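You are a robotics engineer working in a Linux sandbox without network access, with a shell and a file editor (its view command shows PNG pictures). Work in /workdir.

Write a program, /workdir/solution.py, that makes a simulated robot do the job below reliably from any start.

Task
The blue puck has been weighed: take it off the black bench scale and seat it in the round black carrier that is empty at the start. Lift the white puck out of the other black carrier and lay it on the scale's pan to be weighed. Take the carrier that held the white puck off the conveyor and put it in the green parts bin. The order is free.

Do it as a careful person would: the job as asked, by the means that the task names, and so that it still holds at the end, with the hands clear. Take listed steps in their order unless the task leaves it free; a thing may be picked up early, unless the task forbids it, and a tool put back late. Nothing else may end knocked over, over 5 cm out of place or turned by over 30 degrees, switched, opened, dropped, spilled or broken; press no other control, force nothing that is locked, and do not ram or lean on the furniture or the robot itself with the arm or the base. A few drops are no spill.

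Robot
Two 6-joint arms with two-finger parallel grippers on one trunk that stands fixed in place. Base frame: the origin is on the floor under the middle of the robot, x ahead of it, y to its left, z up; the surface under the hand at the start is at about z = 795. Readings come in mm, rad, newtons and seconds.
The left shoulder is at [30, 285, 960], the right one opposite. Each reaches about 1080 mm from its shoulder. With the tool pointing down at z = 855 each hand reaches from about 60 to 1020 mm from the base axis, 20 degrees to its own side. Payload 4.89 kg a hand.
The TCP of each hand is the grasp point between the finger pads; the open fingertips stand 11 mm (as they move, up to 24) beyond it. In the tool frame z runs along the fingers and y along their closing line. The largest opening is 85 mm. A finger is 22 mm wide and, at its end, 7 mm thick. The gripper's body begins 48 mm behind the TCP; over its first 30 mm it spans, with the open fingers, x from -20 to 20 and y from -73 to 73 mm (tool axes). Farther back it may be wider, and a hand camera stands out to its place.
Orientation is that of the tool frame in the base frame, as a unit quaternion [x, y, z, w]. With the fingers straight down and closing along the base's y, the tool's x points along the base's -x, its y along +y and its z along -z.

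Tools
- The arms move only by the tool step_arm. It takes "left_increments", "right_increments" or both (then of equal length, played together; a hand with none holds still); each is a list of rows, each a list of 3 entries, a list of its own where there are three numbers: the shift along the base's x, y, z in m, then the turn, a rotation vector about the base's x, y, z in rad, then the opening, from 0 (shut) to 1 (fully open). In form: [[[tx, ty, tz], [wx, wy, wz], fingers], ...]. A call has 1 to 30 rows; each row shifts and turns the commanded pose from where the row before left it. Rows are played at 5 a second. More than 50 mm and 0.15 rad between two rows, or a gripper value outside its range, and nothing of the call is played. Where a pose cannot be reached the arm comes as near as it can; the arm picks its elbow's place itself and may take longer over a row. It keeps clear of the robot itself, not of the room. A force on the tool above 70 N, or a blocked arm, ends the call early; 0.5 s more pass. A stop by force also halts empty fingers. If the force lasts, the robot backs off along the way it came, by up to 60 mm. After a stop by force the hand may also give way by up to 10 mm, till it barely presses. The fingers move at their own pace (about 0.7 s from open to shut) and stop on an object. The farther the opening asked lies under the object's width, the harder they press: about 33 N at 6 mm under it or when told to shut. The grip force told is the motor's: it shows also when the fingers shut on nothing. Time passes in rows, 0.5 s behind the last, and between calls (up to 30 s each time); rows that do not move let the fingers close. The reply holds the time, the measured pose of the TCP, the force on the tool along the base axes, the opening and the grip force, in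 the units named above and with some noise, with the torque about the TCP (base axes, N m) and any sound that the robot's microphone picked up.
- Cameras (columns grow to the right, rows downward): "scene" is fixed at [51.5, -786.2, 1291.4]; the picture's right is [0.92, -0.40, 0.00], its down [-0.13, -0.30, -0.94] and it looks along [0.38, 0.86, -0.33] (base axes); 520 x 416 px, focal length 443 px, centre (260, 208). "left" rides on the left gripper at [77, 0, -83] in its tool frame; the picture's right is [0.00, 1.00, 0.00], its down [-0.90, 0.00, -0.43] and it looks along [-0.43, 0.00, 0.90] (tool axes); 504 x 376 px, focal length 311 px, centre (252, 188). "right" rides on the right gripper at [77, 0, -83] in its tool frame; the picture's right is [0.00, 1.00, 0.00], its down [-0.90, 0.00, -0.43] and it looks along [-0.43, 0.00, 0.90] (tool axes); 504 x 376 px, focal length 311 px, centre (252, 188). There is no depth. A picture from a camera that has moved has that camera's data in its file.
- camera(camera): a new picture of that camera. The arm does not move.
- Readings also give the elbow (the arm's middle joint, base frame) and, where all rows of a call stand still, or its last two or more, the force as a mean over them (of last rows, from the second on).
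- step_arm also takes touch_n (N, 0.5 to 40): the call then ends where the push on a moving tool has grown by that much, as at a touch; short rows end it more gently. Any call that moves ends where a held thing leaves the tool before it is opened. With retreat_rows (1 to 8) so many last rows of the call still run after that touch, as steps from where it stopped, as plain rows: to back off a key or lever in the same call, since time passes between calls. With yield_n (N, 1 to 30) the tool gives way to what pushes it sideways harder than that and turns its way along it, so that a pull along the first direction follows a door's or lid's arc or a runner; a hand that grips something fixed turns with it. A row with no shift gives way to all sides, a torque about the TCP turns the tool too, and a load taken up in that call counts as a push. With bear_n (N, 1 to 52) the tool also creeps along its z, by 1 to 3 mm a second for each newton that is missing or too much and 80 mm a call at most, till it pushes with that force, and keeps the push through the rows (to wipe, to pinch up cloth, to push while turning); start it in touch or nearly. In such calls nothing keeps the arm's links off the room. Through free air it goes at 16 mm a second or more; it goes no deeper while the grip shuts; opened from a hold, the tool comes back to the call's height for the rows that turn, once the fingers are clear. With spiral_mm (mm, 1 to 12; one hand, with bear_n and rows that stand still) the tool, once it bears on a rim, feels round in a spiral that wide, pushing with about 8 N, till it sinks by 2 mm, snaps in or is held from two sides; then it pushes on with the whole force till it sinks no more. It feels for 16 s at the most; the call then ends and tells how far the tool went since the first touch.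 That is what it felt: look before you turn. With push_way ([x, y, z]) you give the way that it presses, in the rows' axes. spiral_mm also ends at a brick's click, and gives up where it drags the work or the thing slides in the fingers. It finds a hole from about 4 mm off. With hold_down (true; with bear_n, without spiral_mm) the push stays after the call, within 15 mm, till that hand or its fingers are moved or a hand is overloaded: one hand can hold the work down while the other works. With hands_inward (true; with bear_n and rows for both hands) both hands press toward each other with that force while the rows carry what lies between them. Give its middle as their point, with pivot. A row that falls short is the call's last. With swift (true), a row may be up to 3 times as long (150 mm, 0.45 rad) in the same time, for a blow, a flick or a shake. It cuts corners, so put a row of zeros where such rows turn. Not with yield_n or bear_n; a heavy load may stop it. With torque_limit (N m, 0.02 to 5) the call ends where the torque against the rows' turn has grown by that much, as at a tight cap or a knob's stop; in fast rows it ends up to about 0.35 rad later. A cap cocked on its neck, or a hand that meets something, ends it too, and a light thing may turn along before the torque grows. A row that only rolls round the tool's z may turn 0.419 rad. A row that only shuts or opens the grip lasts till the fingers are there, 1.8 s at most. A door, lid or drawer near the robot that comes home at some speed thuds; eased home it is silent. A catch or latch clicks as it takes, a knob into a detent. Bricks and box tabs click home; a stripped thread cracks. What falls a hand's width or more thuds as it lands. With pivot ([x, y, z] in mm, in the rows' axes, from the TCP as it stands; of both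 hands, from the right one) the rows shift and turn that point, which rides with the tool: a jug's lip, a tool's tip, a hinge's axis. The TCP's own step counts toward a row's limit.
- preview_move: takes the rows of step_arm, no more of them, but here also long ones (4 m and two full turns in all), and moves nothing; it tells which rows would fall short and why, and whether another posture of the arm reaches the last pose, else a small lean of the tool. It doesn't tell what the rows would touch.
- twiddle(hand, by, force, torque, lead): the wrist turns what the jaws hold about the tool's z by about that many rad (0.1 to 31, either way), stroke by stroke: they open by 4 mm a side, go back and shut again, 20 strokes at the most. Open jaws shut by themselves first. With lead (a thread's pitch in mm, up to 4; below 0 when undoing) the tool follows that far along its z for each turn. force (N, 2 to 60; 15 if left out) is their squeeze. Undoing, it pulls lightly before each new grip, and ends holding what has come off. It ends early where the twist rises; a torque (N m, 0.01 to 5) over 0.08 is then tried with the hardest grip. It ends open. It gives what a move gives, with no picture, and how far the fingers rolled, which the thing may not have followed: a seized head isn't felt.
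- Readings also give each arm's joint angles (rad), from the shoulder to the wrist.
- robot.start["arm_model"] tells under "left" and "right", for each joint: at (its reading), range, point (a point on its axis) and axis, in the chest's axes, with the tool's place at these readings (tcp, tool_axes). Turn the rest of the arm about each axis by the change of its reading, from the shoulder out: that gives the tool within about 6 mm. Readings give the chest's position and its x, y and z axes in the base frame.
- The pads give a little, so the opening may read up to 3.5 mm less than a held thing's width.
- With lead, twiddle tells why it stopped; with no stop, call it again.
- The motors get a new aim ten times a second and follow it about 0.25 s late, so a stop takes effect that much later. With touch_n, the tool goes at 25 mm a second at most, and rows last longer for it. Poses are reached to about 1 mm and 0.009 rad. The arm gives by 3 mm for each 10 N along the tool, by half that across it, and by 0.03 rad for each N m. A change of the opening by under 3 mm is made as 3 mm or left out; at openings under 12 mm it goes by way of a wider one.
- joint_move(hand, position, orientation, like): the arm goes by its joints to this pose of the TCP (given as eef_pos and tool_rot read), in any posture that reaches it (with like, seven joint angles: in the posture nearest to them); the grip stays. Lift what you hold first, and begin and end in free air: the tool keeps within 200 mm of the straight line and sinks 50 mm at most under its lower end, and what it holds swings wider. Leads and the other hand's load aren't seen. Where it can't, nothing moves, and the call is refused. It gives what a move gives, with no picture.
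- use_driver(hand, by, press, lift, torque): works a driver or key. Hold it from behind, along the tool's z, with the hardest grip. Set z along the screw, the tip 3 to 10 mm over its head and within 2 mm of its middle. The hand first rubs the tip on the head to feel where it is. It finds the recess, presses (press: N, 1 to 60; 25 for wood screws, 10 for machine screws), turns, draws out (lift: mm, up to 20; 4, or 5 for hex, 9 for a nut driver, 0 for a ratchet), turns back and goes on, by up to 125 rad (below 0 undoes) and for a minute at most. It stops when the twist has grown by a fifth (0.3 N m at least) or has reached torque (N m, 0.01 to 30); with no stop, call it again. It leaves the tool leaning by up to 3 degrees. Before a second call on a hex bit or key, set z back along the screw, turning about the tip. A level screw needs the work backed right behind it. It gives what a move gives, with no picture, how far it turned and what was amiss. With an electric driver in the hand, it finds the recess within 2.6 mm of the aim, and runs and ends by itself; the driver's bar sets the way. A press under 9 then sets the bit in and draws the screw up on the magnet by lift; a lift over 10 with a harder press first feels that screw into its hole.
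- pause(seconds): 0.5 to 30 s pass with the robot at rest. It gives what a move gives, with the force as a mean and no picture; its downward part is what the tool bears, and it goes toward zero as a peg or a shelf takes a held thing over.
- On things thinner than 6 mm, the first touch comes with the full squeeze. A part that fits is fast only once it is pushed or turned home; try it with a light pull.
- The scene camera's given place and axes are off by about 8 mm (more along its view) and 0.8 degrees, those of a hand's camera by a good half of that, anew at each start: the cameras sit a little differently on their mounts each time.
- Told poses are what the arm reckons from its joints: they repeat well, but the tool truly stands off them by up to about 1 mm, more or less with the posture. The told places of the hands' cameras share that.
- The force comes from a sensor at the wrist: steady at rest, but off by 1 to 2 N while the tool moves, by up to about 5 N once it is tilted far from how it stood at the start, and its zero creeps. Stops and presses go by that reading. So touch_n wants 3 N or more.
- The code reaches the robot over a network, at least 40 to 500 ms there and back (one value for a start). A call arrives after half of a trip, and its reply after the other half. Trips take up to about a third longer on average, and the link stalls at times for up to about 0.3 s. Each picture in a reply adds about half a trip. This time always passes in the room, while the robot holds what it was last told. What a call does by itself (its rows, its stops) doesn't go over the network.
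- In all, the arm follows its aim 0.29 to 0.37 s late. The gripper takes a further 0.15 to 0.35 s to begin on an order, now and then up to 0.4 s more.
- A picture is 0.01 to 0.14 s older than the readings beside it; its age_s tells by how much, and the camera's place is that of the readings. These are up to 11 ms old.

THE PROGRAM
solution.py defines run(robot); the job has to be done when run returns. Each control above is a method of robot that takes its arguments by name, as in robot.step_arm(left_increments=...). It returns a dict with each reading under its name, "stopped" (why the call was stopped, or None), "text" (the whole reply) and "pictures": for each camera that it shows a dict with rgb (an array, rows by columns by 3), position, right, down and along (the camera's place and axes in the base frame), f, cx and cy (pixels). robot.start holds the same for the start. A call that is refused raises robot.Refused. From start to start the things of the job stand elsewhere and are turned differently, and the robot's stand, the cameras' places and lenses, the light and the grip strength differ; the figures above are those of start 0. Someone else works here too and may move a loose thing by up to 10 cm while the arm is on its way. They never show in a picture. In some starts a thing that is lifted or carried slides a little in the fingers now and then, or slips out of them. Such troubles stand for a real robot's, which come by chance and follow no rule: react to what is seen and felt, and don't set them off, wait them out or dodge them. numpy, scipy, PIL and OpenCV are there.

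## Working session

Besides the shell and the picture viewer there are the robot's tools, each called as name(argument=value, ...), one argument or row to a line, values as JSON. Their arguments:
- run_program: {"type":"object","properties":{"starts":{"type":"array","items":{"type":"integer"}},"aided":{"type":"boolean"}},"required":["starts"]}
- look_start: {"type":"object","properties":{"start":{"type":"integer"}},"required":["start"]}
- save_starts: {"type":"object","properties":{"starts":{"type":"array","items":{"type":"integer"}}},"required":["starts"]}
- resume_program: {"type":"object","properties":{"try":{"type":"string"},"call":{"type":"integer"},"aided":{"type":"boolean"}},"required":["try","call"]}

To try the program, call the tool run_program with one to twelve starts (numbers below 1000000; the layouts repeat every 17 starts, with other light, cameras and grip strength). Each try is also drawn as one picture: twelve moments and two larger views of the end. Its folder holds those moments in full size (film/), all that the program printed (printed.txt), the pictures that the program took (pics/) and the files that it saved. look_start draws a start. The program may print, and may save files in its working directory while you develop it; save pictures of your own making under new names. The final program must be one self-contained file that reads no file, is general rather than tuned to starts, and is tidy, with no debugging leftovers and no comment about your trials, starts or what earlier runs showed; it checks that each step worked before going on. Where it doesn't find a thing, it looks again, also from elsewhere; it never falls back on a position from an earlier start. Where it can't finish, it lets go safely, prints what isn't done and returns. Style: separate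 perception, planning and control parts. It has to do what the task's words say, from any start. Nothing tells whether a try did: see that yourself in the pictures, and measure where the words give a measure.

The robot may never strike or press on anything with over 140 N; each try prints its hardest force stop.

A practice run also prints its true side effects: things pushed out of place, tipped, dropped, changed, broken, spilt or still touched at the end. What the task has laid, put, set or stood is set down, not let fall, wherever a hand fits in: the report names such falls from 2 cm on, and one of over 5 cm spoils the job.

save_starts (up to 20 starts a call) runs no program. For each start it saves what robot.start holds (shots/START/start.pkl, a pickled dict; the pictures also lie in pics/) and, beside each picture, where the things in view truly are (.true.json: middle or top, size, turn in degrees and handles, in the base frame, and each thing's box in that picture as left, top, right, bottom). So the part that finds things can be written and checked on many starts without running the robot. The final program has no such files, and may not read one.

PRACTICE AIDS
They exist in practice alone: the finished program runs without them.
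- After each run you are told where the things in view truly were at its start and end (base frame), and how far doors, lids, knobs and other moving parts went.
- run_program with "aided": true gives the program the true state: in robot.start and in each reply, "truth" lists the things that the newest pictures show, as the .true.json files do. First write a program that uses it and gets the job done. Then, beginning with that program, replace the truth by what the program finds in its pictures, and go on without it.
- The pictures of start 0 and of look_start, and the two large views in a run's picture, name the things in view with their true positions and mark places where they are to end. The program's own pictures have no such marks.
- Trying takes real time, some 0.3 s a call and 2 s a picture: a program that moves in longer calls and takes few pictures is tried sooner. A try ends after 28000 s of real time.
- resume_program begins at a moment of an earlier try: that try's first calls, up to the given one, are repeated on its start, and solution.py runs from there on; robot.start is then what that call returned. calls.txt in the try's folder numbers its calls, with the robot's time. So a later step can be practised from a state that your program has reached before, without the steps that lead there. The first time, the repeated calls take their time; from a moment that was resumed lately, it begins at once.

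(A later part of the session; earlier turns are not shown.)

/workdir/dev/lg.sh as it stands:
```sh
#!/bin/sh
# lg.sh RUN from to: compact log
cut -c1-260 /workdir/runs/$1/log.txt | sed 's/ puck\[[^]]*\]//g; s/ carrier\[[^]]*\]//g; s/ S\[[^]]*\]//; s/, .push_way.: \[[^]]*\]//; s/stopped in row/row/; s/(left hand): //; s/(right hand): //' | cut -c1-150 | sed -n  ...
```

run_program(
  starts=[114,118,124,125,126,127,128,129,130,131,132,133],
  aided=false,
)

```text
start 114: the program ran to its end; ended at 240 s after 192 calls; force stops 0; side effects: none; picture: runs/067_start114/film.png
truly, at the start (base frame, mm): puck middle [588.0, -135.0, 822.0], turned -90.0 degrees; carrier top [504.0, -365.0, 803.0], turned -120.0 degrees; puck middle [896.0, 114.0, 963.0], turned -90.0 degrees; bench scale pan top [588.0, -135.0, 813.0], turned -90.0 degrees; puck carrier middle [896.0, 114.0, 952.0], turned -90.0 degrees; good bin top [428.0, 137.0, 799.0], turned -125.0 degrees; parts bin middle [428.0, 137.0, 857.0], turned -125.0 degrees; bench scale tare button middle [484.0, -190.0, 814.0], slid to -0.0 (shut 0.0, open 2.0); bench scale middle [570.0, -135.0, 804.0], turned -90.0 degrees; puck carrier middle [504.0, -365.0, 801.0], turned -120.0 degrees; start button middle [789.0, -355.0, 874.0], slid to -0.0 (shut 0.0, open 4.0)
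truly, at the end (base frame, mm): puck middle [503.0, -365.0, 812.0], turned -85.0 degrees; carrier top [504.0, -365.0, 803.0], turned -120.0 degrees; puck middle [586.0, -139.0, 822.0], turned -90.0 degrees; bench scale pan top [588.0, -135.0, 813.0], turned -90.0 degrees; puck carrier middle [453.0, 123.0, 805.0], turned -105.0 degrees; good bin top [428.0, 137.0, 799.0], turned -125.0 degrees; parts bin middle [428.0, 137.0, 857.0], turned -125.0 degrees; stop button middle [789.0, -417.0, 874.0], slid to -0.0 (shut 0.0, open 4.0); reset button middle [789.0, -479.0, 874.0], slid to -0.0 (shut 0.0, open 4.0); start button middle [789.0, -355.0, 874.0], slid to -0.0 (shut 0.0, open 4.0); puck carrier middle [504.0, -365.0, 801.0], turned -120.0 degrees
truly, parts that move: bench scale tare button slides from 0 (shut) to 2 (open) mm: -0 at the start, -0 to -0 on the way, -0 at the end; start button slides from 0 (shut) to 4 (open) mm: -0 at the start, -0 to -0 on the way, -0 at the end; stop button slides from 0 (shut) to 4 (open) mm: -0 at the start, -0 to -0 on the way, -0 at the end; reset button slides from 0 (shut) to 4 (open) mm: -0 at the start, -0 to -0 on the way, -0 at the end; direction switch turns from -30 (shut) to 30 (open) degrees: -30 at the start, -30 to -30 on the way, -30 at the end; camera hold switch turns from -30 (shut) to 30 (open) degrees: -30 at the start, -30 to -30 on the way, -30 at the end
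Setback: the conveyor's carrier slipped out of the fingers.
All three steps are done.

start 118: the program ran to its end; ended at 486 s after 324 calls; force stops 0; side effects: none; picture: runs/067_start118/film.png
truly, at the start (base frame, mm): puck middle [488.0, -135.0, 822.0], turned -90.0 degrees; carrier top [423.0, -389.0, 803.0], turned 54.0 degrees; puck middle [796.0, 114.0, 963.0], turned -90.0 degrees; bench scale pan top [488.0, -135.0, 813.0], turned -90.0 degrees; puck carrier middle [796.0, 114.0, 952.0], turned -90.0 degrees; good bin top [304.0, 110.0, 799.0], turned -143.0 degrees; start button middle [689.0, -355.0, 874.0], slid to -0.0 (shut 0.0, open 4.0); puck carrier middle [423.0, -389.0, 801.0], turned 54.0 degrees; bench scale tare button middle [384.0, -190.0, 814.0], slid to -0.0 (shut 0.0, open 2.0); stop button middle [689.0, -417.0, 874.0], slid to -0.0 (shut 0.0, open 4.0); bench scale middle [470.0, -135.0, 804.0], turned -90.0 degrees; reset button middle [689.0, -479.0, 874.0], slid to -0.0 (shut 0.0, open 4.0); parts bin middle [304.0, 110.0, 857.0], turned -143.0 degrees; direction switch middle [790.0, -370.0, 881.0], turned to -30.0 degrees (shut -30.0, open 30.0)
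truly, at the end (base frame, mm): puck middle [423.0, -390.0, 812.0], turned -101.0 degrees; carrier top [423.0, -389.0, 803.0], turned 54.0 degrees; puck middle [768.0, 167.0, 807.0], turned -124.0 degrees; bench scale pan top [488.0, -135.0, 813.0], turned -90.0 degrees; puck carrier middle [310.0, 111.0, 805.0], turned -22.0 degrees; good bin top [304.0, 110.0, 799.0], turned -143.0 degrees; stop button middle [689.0, -417.0, 874.0], slid to -0.0 (shut 0.0, open 4.0); reset button middle [689.0, -479.0, 874.0], slid to -0.0 (shut 0.0, open 4.0); start button middle [689.0, -355.0, 874.0], slid to -0.0 (shut 0.0, open 4.0); puck carrier middle [423.0, -389.0, 801.0], turned 54.0 degrees; parts bin middle [304.0, 110.0, 857.0], turned -143.0 degrees
truly, parts that move: start button slides from 0 (shut) to 4 (open) mm: -0 at the start, -0 to -0 on the way, -0 at the end; bench scale tare button slides from 0 (shut) to 2 (open) mm: -0 at the start, -0 to -0 on the way, -0 at the end; stop button slides from 0 (shut) to 4 (open) mm: -0 at the start, -0 to -0 on the way, -0 at the end; reset button slides from 0 (shut) to 4 (open) mm: -0 at the start, -0 to -0 on the way, -0 at the end; direction switch turns from -30 (shut) to 30 (open) degrees: -30 at the start, -30 to -30 on the way, -30 at the end; jog button slides from 0 (shut) to 4 (open) mm: -0 at the start, -0 to -0 on the way, -0 at the end; read button slides from 0 (shut) to 4 (open) mm: -0 at the start, -0 to -0 on the way, -0 at the end; camera hold switch turns from -30 (shut) to 30 (open) degrees: -30 at the start, -30 to -30 on the way, -30 at the end
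Setback: the blue puck slipped out of the fingers.
Setback: the white puck slipped out of the fingers.
Setback: the white puck is nowhere to be seen.
Setback: the conveyor's carrier slipped out of the fingers.
Setback: the white puck is nowhere to be seen.
Not done: laying the white puck on the scale's pan.

start 124: the program ran to its end; ended at 332 s after 261 calls; force stops 0; side effects: none; picture: runs/067_start124/film.png
truly, at the start (base frame, mm): puck middle [588.0, -85.0, 822.0], turned -90.0 degrees; carrier top [688.0, -290.0, 803.0], turned 123.0 degrees; puck middle [896.0, 164.0, 963.0], turned -90.0 degrees; bench scale pan top [588.0, -85.0, 813.0], turned -90.0 degrees; puck carrier middle [896.0, 164.0, 952.0], turned -90.0 degrees; good bin top [485.0, 375.0, 799.0], turned -174.0 degrees; bench scale tare button middle [484.0, -140.0, 814.0], slid to -0.0 (shut 0.0, open 2.0); parts bin middle [485.0, 375.0, 857.0], turned -174.0 degrees
truly, at the end (base frame, mm): puck middle [688.0, -289.0, 812.0], turned -87.0 degrees; carrier top [688.0, -290.0, 803.0], turned 123.0 degrees; puck middle [588.0, -83.0, 822.0], turned -94.0 degrees; bench scale pan top [588.0, -85.0, 813.0], turned -90.0 degrees; puck carrier middle [491.0, 362.0, 805.0], turned -161.0 degrees; good bin top [485.0, 375.0, 799.0], turned -174.0 degrees; stop button middle [789.0, -367.0, 874.0], slid to -0.0 (shut 0.0, open 4.0); parts bin middle [485.0, 375.0, 857.0], turned -174.0 degrees; start button middle [789.0, -305.0, 874.0], slid to -0.0 (shut 0.0, open 4.0); puck carrier middle [688.0, -290.0, 801.0], turned 123.0 degrees
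truly, parts that move: bench scale tare button slides from 0 (shut) to 2 (open) mm: -0 at the start, -0 to -0 on the way, -0 at the end; stop button slides from 0 (shut) to 4 (open) mm: -0 at the start, -0 to -0 on the way, -0 at the end; reset button slides from 0 (shut) to 4 (open) mm: -0 at the start, -0 to -0 on the way, -0 at the end; start button slides from 0 (shut) to 4 (open) mm: -0 at the start, -0 to -0 on the way, -0 at the end; direction switch turns from -30 (shut) to 30 (open) degrees: -30 at the start, -30 to -30 on the way, -30 at the end; camera hold switch turns from -30 (shut) to 30 (open) degrees: -30 at the start, -30 to -30 on the way, -30 at the end
Setback: the blue puck slipped out of the fingers.
Setback: the white puck slipped out of the fingers.
Setback: the white puck slipped out of the fingers.
Setback: the white puck slipped out of the fingers.
Setback: the conveyor's carrier slipped out of the fingers.
All three steps are done.

start 125: the program ran to its end; ended at 243 s after 204 calls; force stops 0; side effects: none; picture: runs/067_start125/film.png
truly, at the start (base frame, mm): puck middle [588.0, -85.0, 822.0], turned -90.0 degrees; carrier top [606.0, -272.0, 803.0], turned -81.0 degrees; puck middle [896.0, 164.0, 963.0], turned -90.0 degrees; bench scale pan top [588.0, -85.0, 813.0], turned -90.0 degrees; puck carrier middle [896.0, 164.0, 952.0], turned -90.0 degrees; good bin top [487.0, 167.0, 799.0], turned 57.0 degrees; parts bin middle [487.0, 167.0, 857.0], turned 57.0 degrees; bench scale tare button middle [484.0, -140.0, 814.0], slid to -0.0 (shut 0.0, open 2.0)
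truly, at the end (base frame, mm): puck middle [606.0, -271.0, 812.0], turned -90.0 degrees; carrier top [606.0, -272.0, 803.0], turned -81.0 degrees; puck middle [596.0, -86.0, 822.0], turned -90.0 degrees; bench scale pan top [588.0, -85.0, 813.0], turned -90.0 degrees; puck carrier middle [489.0, 170.0, 805.0], turned 22.0 degrees; good bin top [487.0, 167.0, 799.0], turned 57.0 degrees; parts bin middle [487.0, 167.0, 857.0], turned 57.0 degrees; stop button middle [789.0, -367.0, 874.0], slid to -0.0 (shut 0.0, open 4.0); reset button middle [789.0, -429.0, 874.0], slid to -0.0 (shut 0.0, open 4.0); start button middle [789.0, -305.0, 874.0], slid to -0.0 (shut 0.0, open 4.0); puck carrier middle [606.0, -272.0, 801.0], turned -81.0 degrees
truly, parts that move: bench scale tare button slides from 0 (shut) to 2 (open) mm: -0 at the start, -0 to -0 on the way, -0 at the end; stop button slides from 0 (shut) to 4 (open) mm: -0 at the start, -0 to -0 on the way, -0 at the end; reset button slides from 0 (shut) to 4 (open) mm: -0 at the start, -0 to -0 on the way, -0 at the end; start button slides from 0 (shut) to 4 (open) mm: -0 at the start, -0 to -0 on the way, -0 at the end; direction switch turns from -30 (shut) to 30 (open) degrees: -30 at the start, -30 to -30 on the way, -30 at the end; camera hold switch turns from -30 (shut) to 30 (open) degrees: -30 at the start, -30 to -30 on the way, -30 at the end
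Setback: the conveyor's carrier slipped out of the fingers.
Setback: the conveyor's carrier slipped out of the fingers.
All three steps are done.

start 126: the program ran to its end; ended at 166 s after 149 calls; force stops 0; side effects: none; picture: runs/067_start126/film.png
truly, at the start (base frame, mm): puck middle [538.0, -35.0, 822.0], turned -90.0 degrees; carrier top [484.0, -203.0, 803.0], turned 0.0 degrees; puck middle [846.0, 214.0, 963.0], turned -90.0 degrees; bench scale pan top [538.0, -35.0, 813.0], turned -90.0 degrees; puck carrier middle [846.0, 214.0, 952.0], turned -90.0 degrees; good bin top [395.0, 380.0, 799.0], turned -2.0 degrees; bench scale tare button middle [434.0, -90.0, 814.0], slid to -0.0 (shut 0.0, open 2.0); parts bin middle [395.0, 380.0, 857.0], turned -2.0 degrees
truly, at the end (base frame, mm): puck middle [484.0, -203.0, 812.0], turned -90.0 degrees; carrier top [484.0, -203.0, 803.0], turned 0.0 degrees; puck middle [540.0, -38.0, 822.0], turned -90.0 degrees; bench scale pan top [538.0, -35.0, 813.0], turned -90.0 degrees; puck carrier middle [400.0, 378.0, 805.0], turned -151.0 degrees; good bin top [395.0, 380.0, 799.0], turned -2.0 degrees; start button middle [739.0, -255.0, 874.0], slid to -0.0 (shut 0.0, open 4.0); parts bin middle [395.0, 380.0, 857.0], turned -2.0 degrees; puck carrier middle [484.0, -203.0, 801.0], turned 0.0 degrees
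truly, parts that move: bench scale tare button slides from 0 (shut) to 2 (open) mm: -0 at the start, -0 to -0 on the way, -0 at the end; stop button slides from 0 (shut) to 4 (open) mm: -0 at the start, -0 to -0 on the way, -0 at the end; reset button slides from 0 (shut) to 4 (open) mm: -0 at the start, -0 to -0 on the way, -0 at the end; start button slides from 0 (shut) to 4 (open) mm: -0 at the start, -0 to -0 on the way, -0 at the end; direction switch turns from -30 (shut) to 30 (open) degrees: -30 at the start, -30 to -30 on the way, -30 at the end; camera hold switch turns from -30 (shut) to 30 (open) degrees: -30 at the start, -30 to -30 on the way, -30 at the end; speed dial turns from -60 (shut) to 60 (open) degrees: 0 at the start, 0 to 0 on the way, 0 at the end; zero button slides from 0 (shut) to 4 (open) mm: -0 at the start, -0 to -0 on the way, -0 at the end
Setback: the conveyor's carrier slipped out of the fingers.
All three steps are done.

start 127: the program ran to its end; ended at 226 s after 171 calls; force stops 0; side effects: none; picture: runs/067_start127/film.png
truly, at the start (base frame, mm): puck middle [538.0, -85.0, 822.0], turned -90.0 degrees; carrier top [576.0, -272.0, 803.0], turned -52.0 degrees; puck middle [846.0, 164.0, 963.0], turned -90.0 degrees; bench scale pan top [538.0, -85.0, 813.0], turned -90.0 degrees; puck carrier middle [846.0, 164.0, 952.0], turned -90.0 degrees; good bin top [470.0, 171.0, 799.0], turned 16.0 degrees; bench scale tare button middle [434.0, -140.0, 814.0], slid to -0.0 (shut 0.0, open 2.0); start button middle [739.0, -305.0, 874.0], slid to -0.0 (shut 0.0, open 4.0); parts bin middle [470.0, 171.0, 857.0], turned 16.0 degrees; puck carrier middle [576.0, -272.0, 801.0], turned -52.0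 degrees; bench scale middle [520.0, -85.0, 804.0], turned -90.0 degrees; stop button middle [739.0, -367.0, 874.0], slid to -0.0 (shut 0.0, open 4.0)
truly, at the end (base frame, mm): puck middle [576.0, -272.0, 812.0], turned -88.0 degrees; carrier top [576.0, -272.0, 803.0], turned -52.0 degrees; puck middle [537.0, -85.0, 822.0], turned -90.0 degrees; bench scale pan top [538.0, -85.0, 813.0], turned -90.0 degrees; puck carrier middle [469.0, 197.0, 805.0], turned 1.0 degrees; good bin top [470.0, 171.0, 799.0], turned 16.0 degrees; parts bin middle [470.0, 171.0, 857.0], turned 16.0 degrees; stop button middle [739.0, -367.0, 874.0], slid to -0.0 (shut 0.0, open 4.0); reset button middle [739.0, -429.0, 874.0], slid to -0.0 (shut 0.0, open 4.0); start button middle [739.0, -305.0, 874.0], slid to -0.0 (shut 0.0, open 4.0); puck carrier middle [576.0, -272.0, 801.0], turned -52.0 degrees
truly, parts that move: bench scale tare button slides from 0 (shut) to 2 (open) mm: -0 at the start, -0 to -0 on the way, -0 at the end; start button slides from 0 (shut) to 4 (open) mm: -0 at the start, -0 to -0 on the way, -0 at the end; stop button slides from 0 (shut) to 4 (open) mm: -0 at the start, -0 to -0 on the way, -0 at the end; reset button slides from 0 (shut) to 4 (open) mm: -0 at the start, -0 to -0 on the way, -0 at the end; direction switch turns from -30 (shut) to 30 (open) degrees: -30 at the start, -30 to -30 on the way, -30 at the end; camera hold switch turns from -30 (shut) to 30 (open) degrees: -30 at the start, -30 to -30 on the way, -30 at the end; speed dial turns from -60 (shut) to 60 (open) degrees: 0 at the start, 0 to 0 on the way, 0 at the end
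Setback: the conveyor's carrier slipped out of the fingers.
All three steps are done.

start 128: the program ran to its end; ended at 177 s after 152 calls; force stops 0; side effects: none; picture: runs/067_start128/film.png
truly, at the start (base frame, mm): puck middle [538.0, -135.0, 822.0], turned -90.0 degrees; carrier top [523.0, -397.0, 803.0], turned 95.0 degrees; puck middle [846.0, 114.0, 963.0], turned -90.0 degrees; bench scale pan top [538.0, -135.0, 813.0], turned -90.0 degrees; puck carrier middle [846.0, 114.0, 952.0], turned -90.0 degrees; good bin top [384.0, 289.0, 799.0], turned -122.0 degrees; parts bin middle [384.0, 289.0, 857.0], turned -122.0 degrees; bench scale tare button middle [434.0, -190.0, 814.0], slid to -0.0 (shut 0.0, open 2.0)
truly, at the end (base frame, mm): puck middle [523.0, -397.0, 812.0], turned -90.0 degrees; carrier top [523.0, -397.0, 803.0], turned 95.0 degrees; puck middle [538.0, -133.0, 822.0], turned -90.0 degrees; bench scale pan top [538.0, -135.0, 813.0], turned -90.0 degrees; puck carrier middle [358.0, 311.0, 805.0], turned -91.0 degrees; good bin top [384.0, 289.0, 799.0], turned -122.0 degrees; stop button middle [739.0, -417.0, 874.0], slid to -0.0 (shut 0.0, open 4.0); reset button middle [739.0, -479.0, 874.0], slid to -0.0 (shut 0.0, open 4.0); parts bin middle [384.0, 289.0, 857.0], turned -122.0 degrees; start button middle [739.0, -355.0, 874.0], slid to -0.0 (shut 0.0, open 4.0); puck carrier middle [523.0, -397.0, 801.0], turned 95.0 degrees; jog button middle [739.0, -541.0, 874.0], slid to -0.0 (shut 0.0, open 4.0)
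truly, parts that move: bench scale tare button slides from 0 (shut) to 2 (open) mm: -0 at the start, -0 to -0 on the way, -0 at the end; stop button slides from 0 (shut) to 4 (open) mm: -0 at the start, -0 to -0 on the way, -0 at the end; reset button slides from 0 (shut) to 4 (open) mm: -0 at the start, -0 to -0 on the way, -0 at the end; start button slides from 0 (shut) to 4 (open) mm: -0 at the start, -0 to -0 on the way, -0 at the end; jog button slides from 0 (shut) to 4 (open) mm: -0 at the start, -0 to -0 on the way, -0 at the end; read button slides from 0 (shut) to 4 (open) mm: -0 at the start, -0 to -0 on the way, -0 at the end; direction switch turns from -30 (shut) to 30 (open) degrees: -30 at the start, -30 to -30 on the way, -30 at the end; camera hold switch turns from -30 (shut) to 30 (open) degrees: -30 at the start, -30 to -30 on the way, -30 at the end
All three steps are done.

start 129: the program ran to its end; ended at 256 s after 218 calls; force stops 0; side effects: none; picture: runs/067_start129/film.png
truly, at the start (base frame, mm): puck middle [538.0, -135.0, 822.0], turned -90.0 degrees; carrier top [458.0, -299.0, 803.0], turned -67.0 degrees; puck middle [846.0, 114.0, 963.0], turned -90.0 degrees; bench scale pan top [538.0, -135.0, 813.0], turned -90.0 degrees; puck carrier middle [846.0, 114.0, 952.0], turned -90.0 degrees; bench scale tare button middle [434.0, -190.0, 814.0], slid to -0.0 (shut 0.0, open 2.0); bench scale middle [520.0, -135.0, 804.0], turned -90.0 degrees; puck carrier middle [458.0, -299.0, 801.0], turned -67.0 degrees; parts bin middle [356.0, 312.0, 857.0], turned -134.0 degrees; start button middle [739.0, -355.0, 874.0], slid to -0.0 (shut 0.0, open 4.0); stop button middle [739.0, -417.0, 874.0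], slid to -0.0 (shut 0.0, open 4.0)
truly, at the end (base frame, mm): puck middle [457.0, -298.0, 812.0], turned -90.0 degrees; carrier top [458.0, -299.0, 803.0], turned -67.0 degrees; puck middle [538.0, -136.0, 822.0], turned -84.0 degrees; bench scale pan top [538.0, -135.0, 813.0], turned -90.0 degrees; puck carrier middle [360.0, 316.0, 805.0], turned 15.0 degrees; good bin top [356.0, 312.0, 799.0], turned -134.0 degrees; start button middle [739.0, -355.0, 874.0], slid to -0.0 (shut 0.0, open 4.0); parts bin middle [356.0, 312.0, 857.0], turned -134.0 degrees; puck carrier middle [458.0, -299.0, 801.0], turned -67.0 degrees
truly, parts that move: bench scale tare button slides from 0 (shut) to 2 (open) mm: -0 at the start, -0 to -0 on the way, -0 at the end; start button slides from 0 (shut) to 4 (open) mm: -0 at the start, -0 to -0 on the way, -0 at the end; stop button slides from 0 (shut) to 4 (open) mm: -0 at the start, -0 to -0 on the way, -0 at the end; read button slides from 0 (shut) to 4 (open) mm: -0 at the start, -0 to -0 on the way, -0 at the end; direction switch turns from -30 (shut) to 30 (open) degrees: -30 at the start, -30 to -30 on the way, -30 at the end; camera hold switch turns from -30 (shut) to 30 (open) degrees: -30 at the start, -30 to -30 on the way, -30 at the end
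Setback: the blue puck slipped out of the fingers.
Setback: the white puck slipped out of the fingers.
Setback: the conveyor's carrier slipped out of the fingers.
All three steps are done.

start 130: the program ran to its end; ended at 175 s after 153 calls; force stops 0; side effects: none; picture: runs/067_start130/film.png
truly, at the start (base frame, mm): puck middle [488.0, -135.0, 822.0], turned -90.0 degrees; carrier top [504.0, -310.0, 803.0], turned 121.0 degrees; puck middle [796.0, 114.0, 963.0], turned -90.0 degrees; bench scale pan top [488.0, -135.0, 813.0], turned -90.0 degrees; puck carrier middle [796.0, 114.0, 952.0], turned -90.0 degrees; parts bin middle [411.0, 295.0, 857.0], turned 46.0 degrees; bench scale tare button middle [384.0, -190.0, 814.0], slid to -0.0 (shut 0.0, open 2.0); bench scale middle [470.0, -135.0, 804.0], turned -90.0 degrees; puck carrier middle [504.0, -310.0, 801.0], turned 121.0 degrees
truly, at the end (base frame, mm): puck middle [504.0, -310.0, 812.0], turned -95.0 degrees; carrier top [504.0, -310.0, 803.0], turned 121.0 degrees; puck middle [490.0, -132.0, 822.0], turned -90.0 degrees; bench scale pan top [488.0, -135.0, 813.0], turned -90.0 degrees; puck carrier middle [414.0, 299.0, 805.0], turned 19.0 degrees; good bin top [411.0, 295.0, 799.0], turned 46.0 degrees; parts bin middle [411.0, 295.0, 857.0], turned 46.0 degrees; stop button middle [689.0, -417.0, 874.0], slid to -0.0 (shut 0.0, open 4.0); start button middle [689.0, -355.0, 874.0], slid to -0.0 (shut 0.0, open 4.0); puck carrier middle [504.0, -310.0, 801.0], turned 121.0 degrees
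truly, parts that move: bench scale tare button slides from 0 (shut) to 2 (open) mm: -0 at the start, -0 to -0 on the way, -0 at the end; stop button slides from 0 (shut) to 4 (open) mm: -0 at the start, -0 to -0 on the way, -0 at the end; start button slides from 0 (shut) to 4 (open) mm: -0 at the start, -0 to -0 on the way, -0 at the end; jog button slides from 0 (shut) to 4 (open) mm: -0 at the start, -0 to -0 on the way, -0 at the end; read button slides from 0 (shut) to 4 (open) mm: -0 at the start, -0 to -0 on the way, -0 at the end; direction switch turns from -30 (shut) to 30 (open) degrees: -30 at the start, -30 to -30 on the way, -30 at the end; camera hold switch turns from -30 (shut) to 30 (open) degrees: -30 at the start, -30 to -30 on the way, -30 at the end; emergency stop knob slides from 0 (shut) to 8 (open) mm: 0 at the start, 0 to 0 on the way, 0 at the end
Setback: the conveyor's carrier slipped out of the fingers.
All three steps are done.

start 131: the program ran to its end; ended at 294 s after 217 calls; force stops 0; side effects: none; picture: runs/067_start131/film.png
truly, at the start (base frame, mm): puck middle [588.0, -135.0, 822.0], turned -90.0 degrees; carrier top [504.0, -365.0, 803.0], turned -120.0 degrees; puck middle [896.0, 114.0, 963.0], turned -90.0 degrees; bench scale pan top [588.0, -135.0, 813.0], turned -90.0 degrees; puck carrier middle [896.0, 114.0, 952.0], turned -90.0 degrees; good bin top [428.0, 137.0, 799.0], turned -125.0 degrees; bench scale tare button middle [484.0, -190.0, 814.0], slid to -0.0 (shut 0.0, open 2.0); parts bin middle [428.0, 137.0, 857.0], turned -125.0 degrees; bench scale middle [570.0, -135.0, 804.0], turned -90.0 degrees; puck carrier middle [504.0, -365.0, 801.0], turned -120.0 degrees
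truly, at the end (base frame, mm): puck middle [503.0, -365.0, 812.0], turned -90.0 degrees; carrier top [504.0, -365.0, 803.0], turned -120.0 degrees; puck middle [591.0, -135.0, 822.0], turned -86.0 degrees; bench scale pan top [588.0, -135.0, 813.0], turned -90.0 degrees; puck carrier middle [455.0, 125.0, 805.0], turned 138.0 degrees; good bin top [428.0, 137.0, 799.0], turned -125.0 degrees; parts bin middle [428.0, 137.0, 857.0], turned -125.0 degrees; start button middle [789.0, -355.0, 874.0], slid to -0.0 (shut 0.0, open 4.0); puck carrier middle [504.0, -365.0, 801.0], turned -120.0 degrees
truly, parts that move: bench scale tare button slides from 0 (shut) to 2 (open) mm: -0 at the start, -0 to -0 on the way, -0 at the end; stop button slides from 0 (shut) to 4 (open) mm: -0 at the start, -0 to -0 on the way, -0 at the end; start button slides from 0 (shut) to 4 (open) mm: -0 at the start, -0 to -0 on the way, -0 at the end; zero button slides from 0 (shut) to 4 (open) mm: -0 at the start, -0 to -0 on the way, -0 at the end
Setback: the conveyor's carrier slipped out of the fingers.
Setback: the fingers met something on their way down to the conveyor's carrier.
All three steps are done.

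start 132: the program ran to its end; ended at 187 s after 151 calls; force stops 0; side effects: none; picture: runs/067_start132/film.png
truly, at the start (base frame, mm): puck middle [588.0, -35.0, 822.0], turned -90.0 degrees; carrier top [640.0, -208.0, 803.0], turned -153.0 degrees; puck middle [896.0, 214.0, 963.0], turned -90.0 degrees; bench scale pan top [588.0, -35.0, 813.0], turned -90.0 degrees; puck carrier middle [896.0, 214.0, 952.0], turned -90.0 degrees; good bin top [500.0, 422.0, 799.0], turned -72.0 degrees; bench scale tare button middle [484.0, -90.0, 814.0], slid to -0.0 (shut 0.0, open 2.0); bench scale middle [570.0, -35.0, 804.0], turned -90.0 degrees; puck carrier middle [640.0, -208.0, 801.0], turned -153.0 degrees; parts bin middle [500.0, 422.0, 857.0], turned -72.0 degrees; start button middle [789.0, -255.0, 874.0], slid to -0.0 (shut 0.0, open 4.0); stop button middle [789.0, -317.0, 874.0], slid to -0.0 (shut 0.0, open 4.0)
truly, at the end (base frame, mm): puck middle [640.0, -208.0, 812.0], turned -90.0 degrees; carrier top [640.0, -208.0, 803.0], turned -153.0 degrees; puck middle [588.0, -34.0, 822.0], turned -90.0 degrees; bench scale pan top [588.0, -35.0, 813.0], turned -90.0 degrees; puck carrier middle [499.0, 428.0, 805.0], turned -40.0 degrees; good bin top [500.0, 422.0, 799.0], turned -72.0 degrees; stop button middle [789.0, -317.0, 874.0], slid to -0.0 (shut 0.0, open 4.0); start button middle [789.0, -255.0, 874.0], slid to -0.0 (shut 0.0, open 4.0); parts bin middle [500.0, 422.0, 857.0], turned -72.0 degrees; puck carrier middle [640.0, -208.0, 801.0], turned -153.0 degrees
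truly, parts that move: bench scale tare button slides from 0 (shut) to 2 (open) mm: -0 at the start, -0 to -0 on the way, -0 at the end; start button slides from 0 (shut) to 4 (open) mm: -0 at the start, -0 to -0 on the way, -0 at the end; stop button slides from 0 (shut) to 4 (open) mm: -0 at the start, -0 to -0 on the way, -0 at the end; reset button slides from 0 (shut) to 4 (open) mm: -0 at the start, -0 to -0 on the way, -0 at the end; jog button slides from 0 (shut) to 4 (open) mm: -0 at the start, -0 to -0 on the way, -0 at the end; direction switch turns from -30 (shut) to 30 (open) degrees: -30 at the start, -30 to -30 on the way, -30 at the end; camera hold switch turns from -30 (shut) to 30 (open) degrees: -30 at the start, -30 to -30 on the way, -30 at the end; speed dial turns from -60 (shut) to 60 (open) degrees: 0 at the start, 0 to 0 on the way, 0 at the end
All three steps are done.

start 133: the program ran to its end; ended at 173 s after 157 calls; force stops 0; side effects: none; picture: runs/067_start133/film.png
truly, at the start (base frame, mm): puck middle [588.0, -85.0, 822.0], turned -90.0 degrees; carrier top [605.0, -278.0, 803.0], turned 99.0 degrees; puck middle [896.0, 164.0, 963.0], turned -90.0 degrees; bench scale pan top [588.0, -85.0, 813.0], turned -90.0 degrees; puck carrier middle [896.0, 164.0, 952.0], turned -90.0 degrees; good bin top [537.0, 370.0, 799.0], turned 21.0 degrees; parts bin middle [537.0, 370.0, 857.0], turned 21.0 degrees; bench scale tare button middle [484.0, -140.0, 814.0], slid to -0.0 (shut 0.0, open 2.0)
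truly, at the end (base frame, mm): puck middle [604.0, -279.0, 812.0], turned -90.0 degrees; carrier top [605.0, -278.0, 803.0], turned 99.0 degrees; puck middle [590.0, -87.0, 822.0], turned -90.0 degrees; bench scale pan top [588.0, -85.0, 813.0], turned -90.0 degrees; puck carrier middle [554.0, 346.0, 805.0], turned -127.0 degrees; good bin top [537.0, 370.0, 799.0], turned 21.0 degrees; start button middle [789.0, -305.0, 874.0], slid to -0.0 (shut 0.0, open 4.0); parts bin middle [537.0, 370.0, 857.0], turned 21.0 degrees; puck carrier middle [605.0, -278.0, 801.0], turned 99.0 degrees
truly, parts that move: bench scale tare button slides from 0 (shut) to 2 (open) mm: -0 at the start, -0 to -0 on the way, -0 at the end; stop button slides from 0 (shut) to 4 (open) mm: -0 at the start, -0 to -0 on the way, -0 at the end; reset button slides from 0 (shut) to 4 (open) mm: -0 at the start, -0 to -0 on the way, -0 at the end; start button slides from 0 (shut) to 4 (open) mm: -0 at the start, -0 to -0 on the way, -0 at the end; direction switch turns from -30 (shut) to 30 (open) degrees: -30 at the start, -30 to -30 on the way, -30 at the end; camera hold switch turns from -30 (shut) to 30 (open) degrees: -30 at the start, -30 to -30 on the way, -30 at the end; speed dial turns from -60 (shut) to 60 (open) degrees: 0 at the start, 0 to 0 on the way, 0 at the end; emergency stop knob slides from 0 (shut) to 8 (open) mm: 0 at the start, 0 to 0 on the way, 0 at the end
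All three steps are done.
```

```bash
cd /workdir; grep -h MAXRSS runs/067_*/log.txt | tr '\n' ' '; echo; grep -n "white puck slipped" runs/067_start118/log.txt; n=$(grep -n "white puck slipped" runs/067_start118/log.txt | head -1 | cut -d: -f1); dev/lg.sh 067_start118 $((n-10)) $((n+14)); ls runs/067_start118/film
```

```text
MAXRSS 256 cpu 17.789587276 MAXRSS 254 cpu 83.703764421 MAXRSS 256 cpu 25.102636503 MAXRSS 256 cpu 18.334238467 MAXRSS 256 cpu 12.880679473 MAXRSS 256 cpu 16.136247927 MAXRSS 256 cpu 13.118221586 MAXRSS 254 cpu 19.338973354 MAXRSS 254 cpu 12.642650165 MAXRSS 256 cpu 18.517098957 MAXRSS 256 cpu 12.839312304 MAXRSS 256 cpu 12.448681176 
82:PRINT Setback: the white puck slipped out of the fingers.
90 PIC 15 left [752.4, 108.6, 1168.1]  | 
   spot white puck [796.2, 113.6, 962.2] tilt 0 sup 1.00 0.0s
92 t111.2 left 4  [796.6, 113.1, 1008.3] yaw 0 tip 0 F [-0.8, 0.2, 0.6] o 85.1 
94 PIC 16 left [796.4, 113.3, 1007.9]  | 
   spot white puck [796.3, 113.8, 961.9] tilt 0 sup 1.00 0.0s
95 t113.8 left 1  [796.4, 113.3, 1007.0] yaw 0 tip 0 F [-0.7, 0.7, 0.3] o 85.1 
96 t117.1 left 12 {'touch_n': 4.0} [796.4, 113.8, 974.0] yaw 0 tip 0 F [-0.2, 0.2, 0.1] o 85.1 
97 t119.4 left 1  [796.3, 113.8, 974.3] yaw 0 tip 0 F [0.0, -0.4, 2.5] o 76.0 
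98 t120.7 left 2  [796.3, 113.7, 993.3] yaw 0 tip 0 F [-0.4, 0.4, -1.6] o 76.0 
100 t124.1 left 24  [660.7, 72.8, 987.0] yaw 0 tip 0 F [0.2, 0.3, -0.3] o 38.4 row 8 the held thing left the tool; the commanded pose i
PRINT Setback: the white puck slipped out of the fingers.
101 t126.3 left 1  [660.6, 72.8, 987.1] yaw 0 tip 0 F [0.0, 0.3, 0.0] o 85.1 
102 pause {'seconds': 1.0} 
104 t130.0 left 4  [574.2, 68.3, 996.3] yaw 0 tip 25 F [-0.7, -0.3, -0.6] o 85.1 
106 PIC 17 left [574.2, 68.3, 996.4]  | 
   spot white puck None 1.8s
108 t135.4 left 5  [452.8, 68.1, 1142.4] yaw 0 tip 25 F [-0.9, -0.6, -1.4] o 85.1 
110 PIC 18 left [452.6, 67.9, 1142.3]  | 
   spot white puck None 2.1s
112 t141.0 left 4  [570.3, 45.2, 1180.2] yaw 0 tip 0 F [-0.5, 0.8, 0.1] o 85.1 
114 PIC 19 left [570.3, 45.4, 1180.2]  | 
   spot white puck None 2.0s
115 preview left left hand would fall short: row 2, 3, 4 (row 2: joint 3 at its end (1 is at the shoulder); short by 53.0 mm and 0.0 rad; no clear pos
117 t146.8 left 5  [746.6, 155.1, 1223.7] yaw 0 tip 12 F [-0.3, 0.0, -1.0] o 85.1 
119 PIC 20 left [746.4, 154.9, 1223.4]  | 
00_0s.png
01_25s.png
02_54s.png
03_76s.png
04_103s.png
05_131s.png
06_165s.png
07_209s.png
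08_260s.png
09_325s.png
10_404s.png
11_486s.png
```

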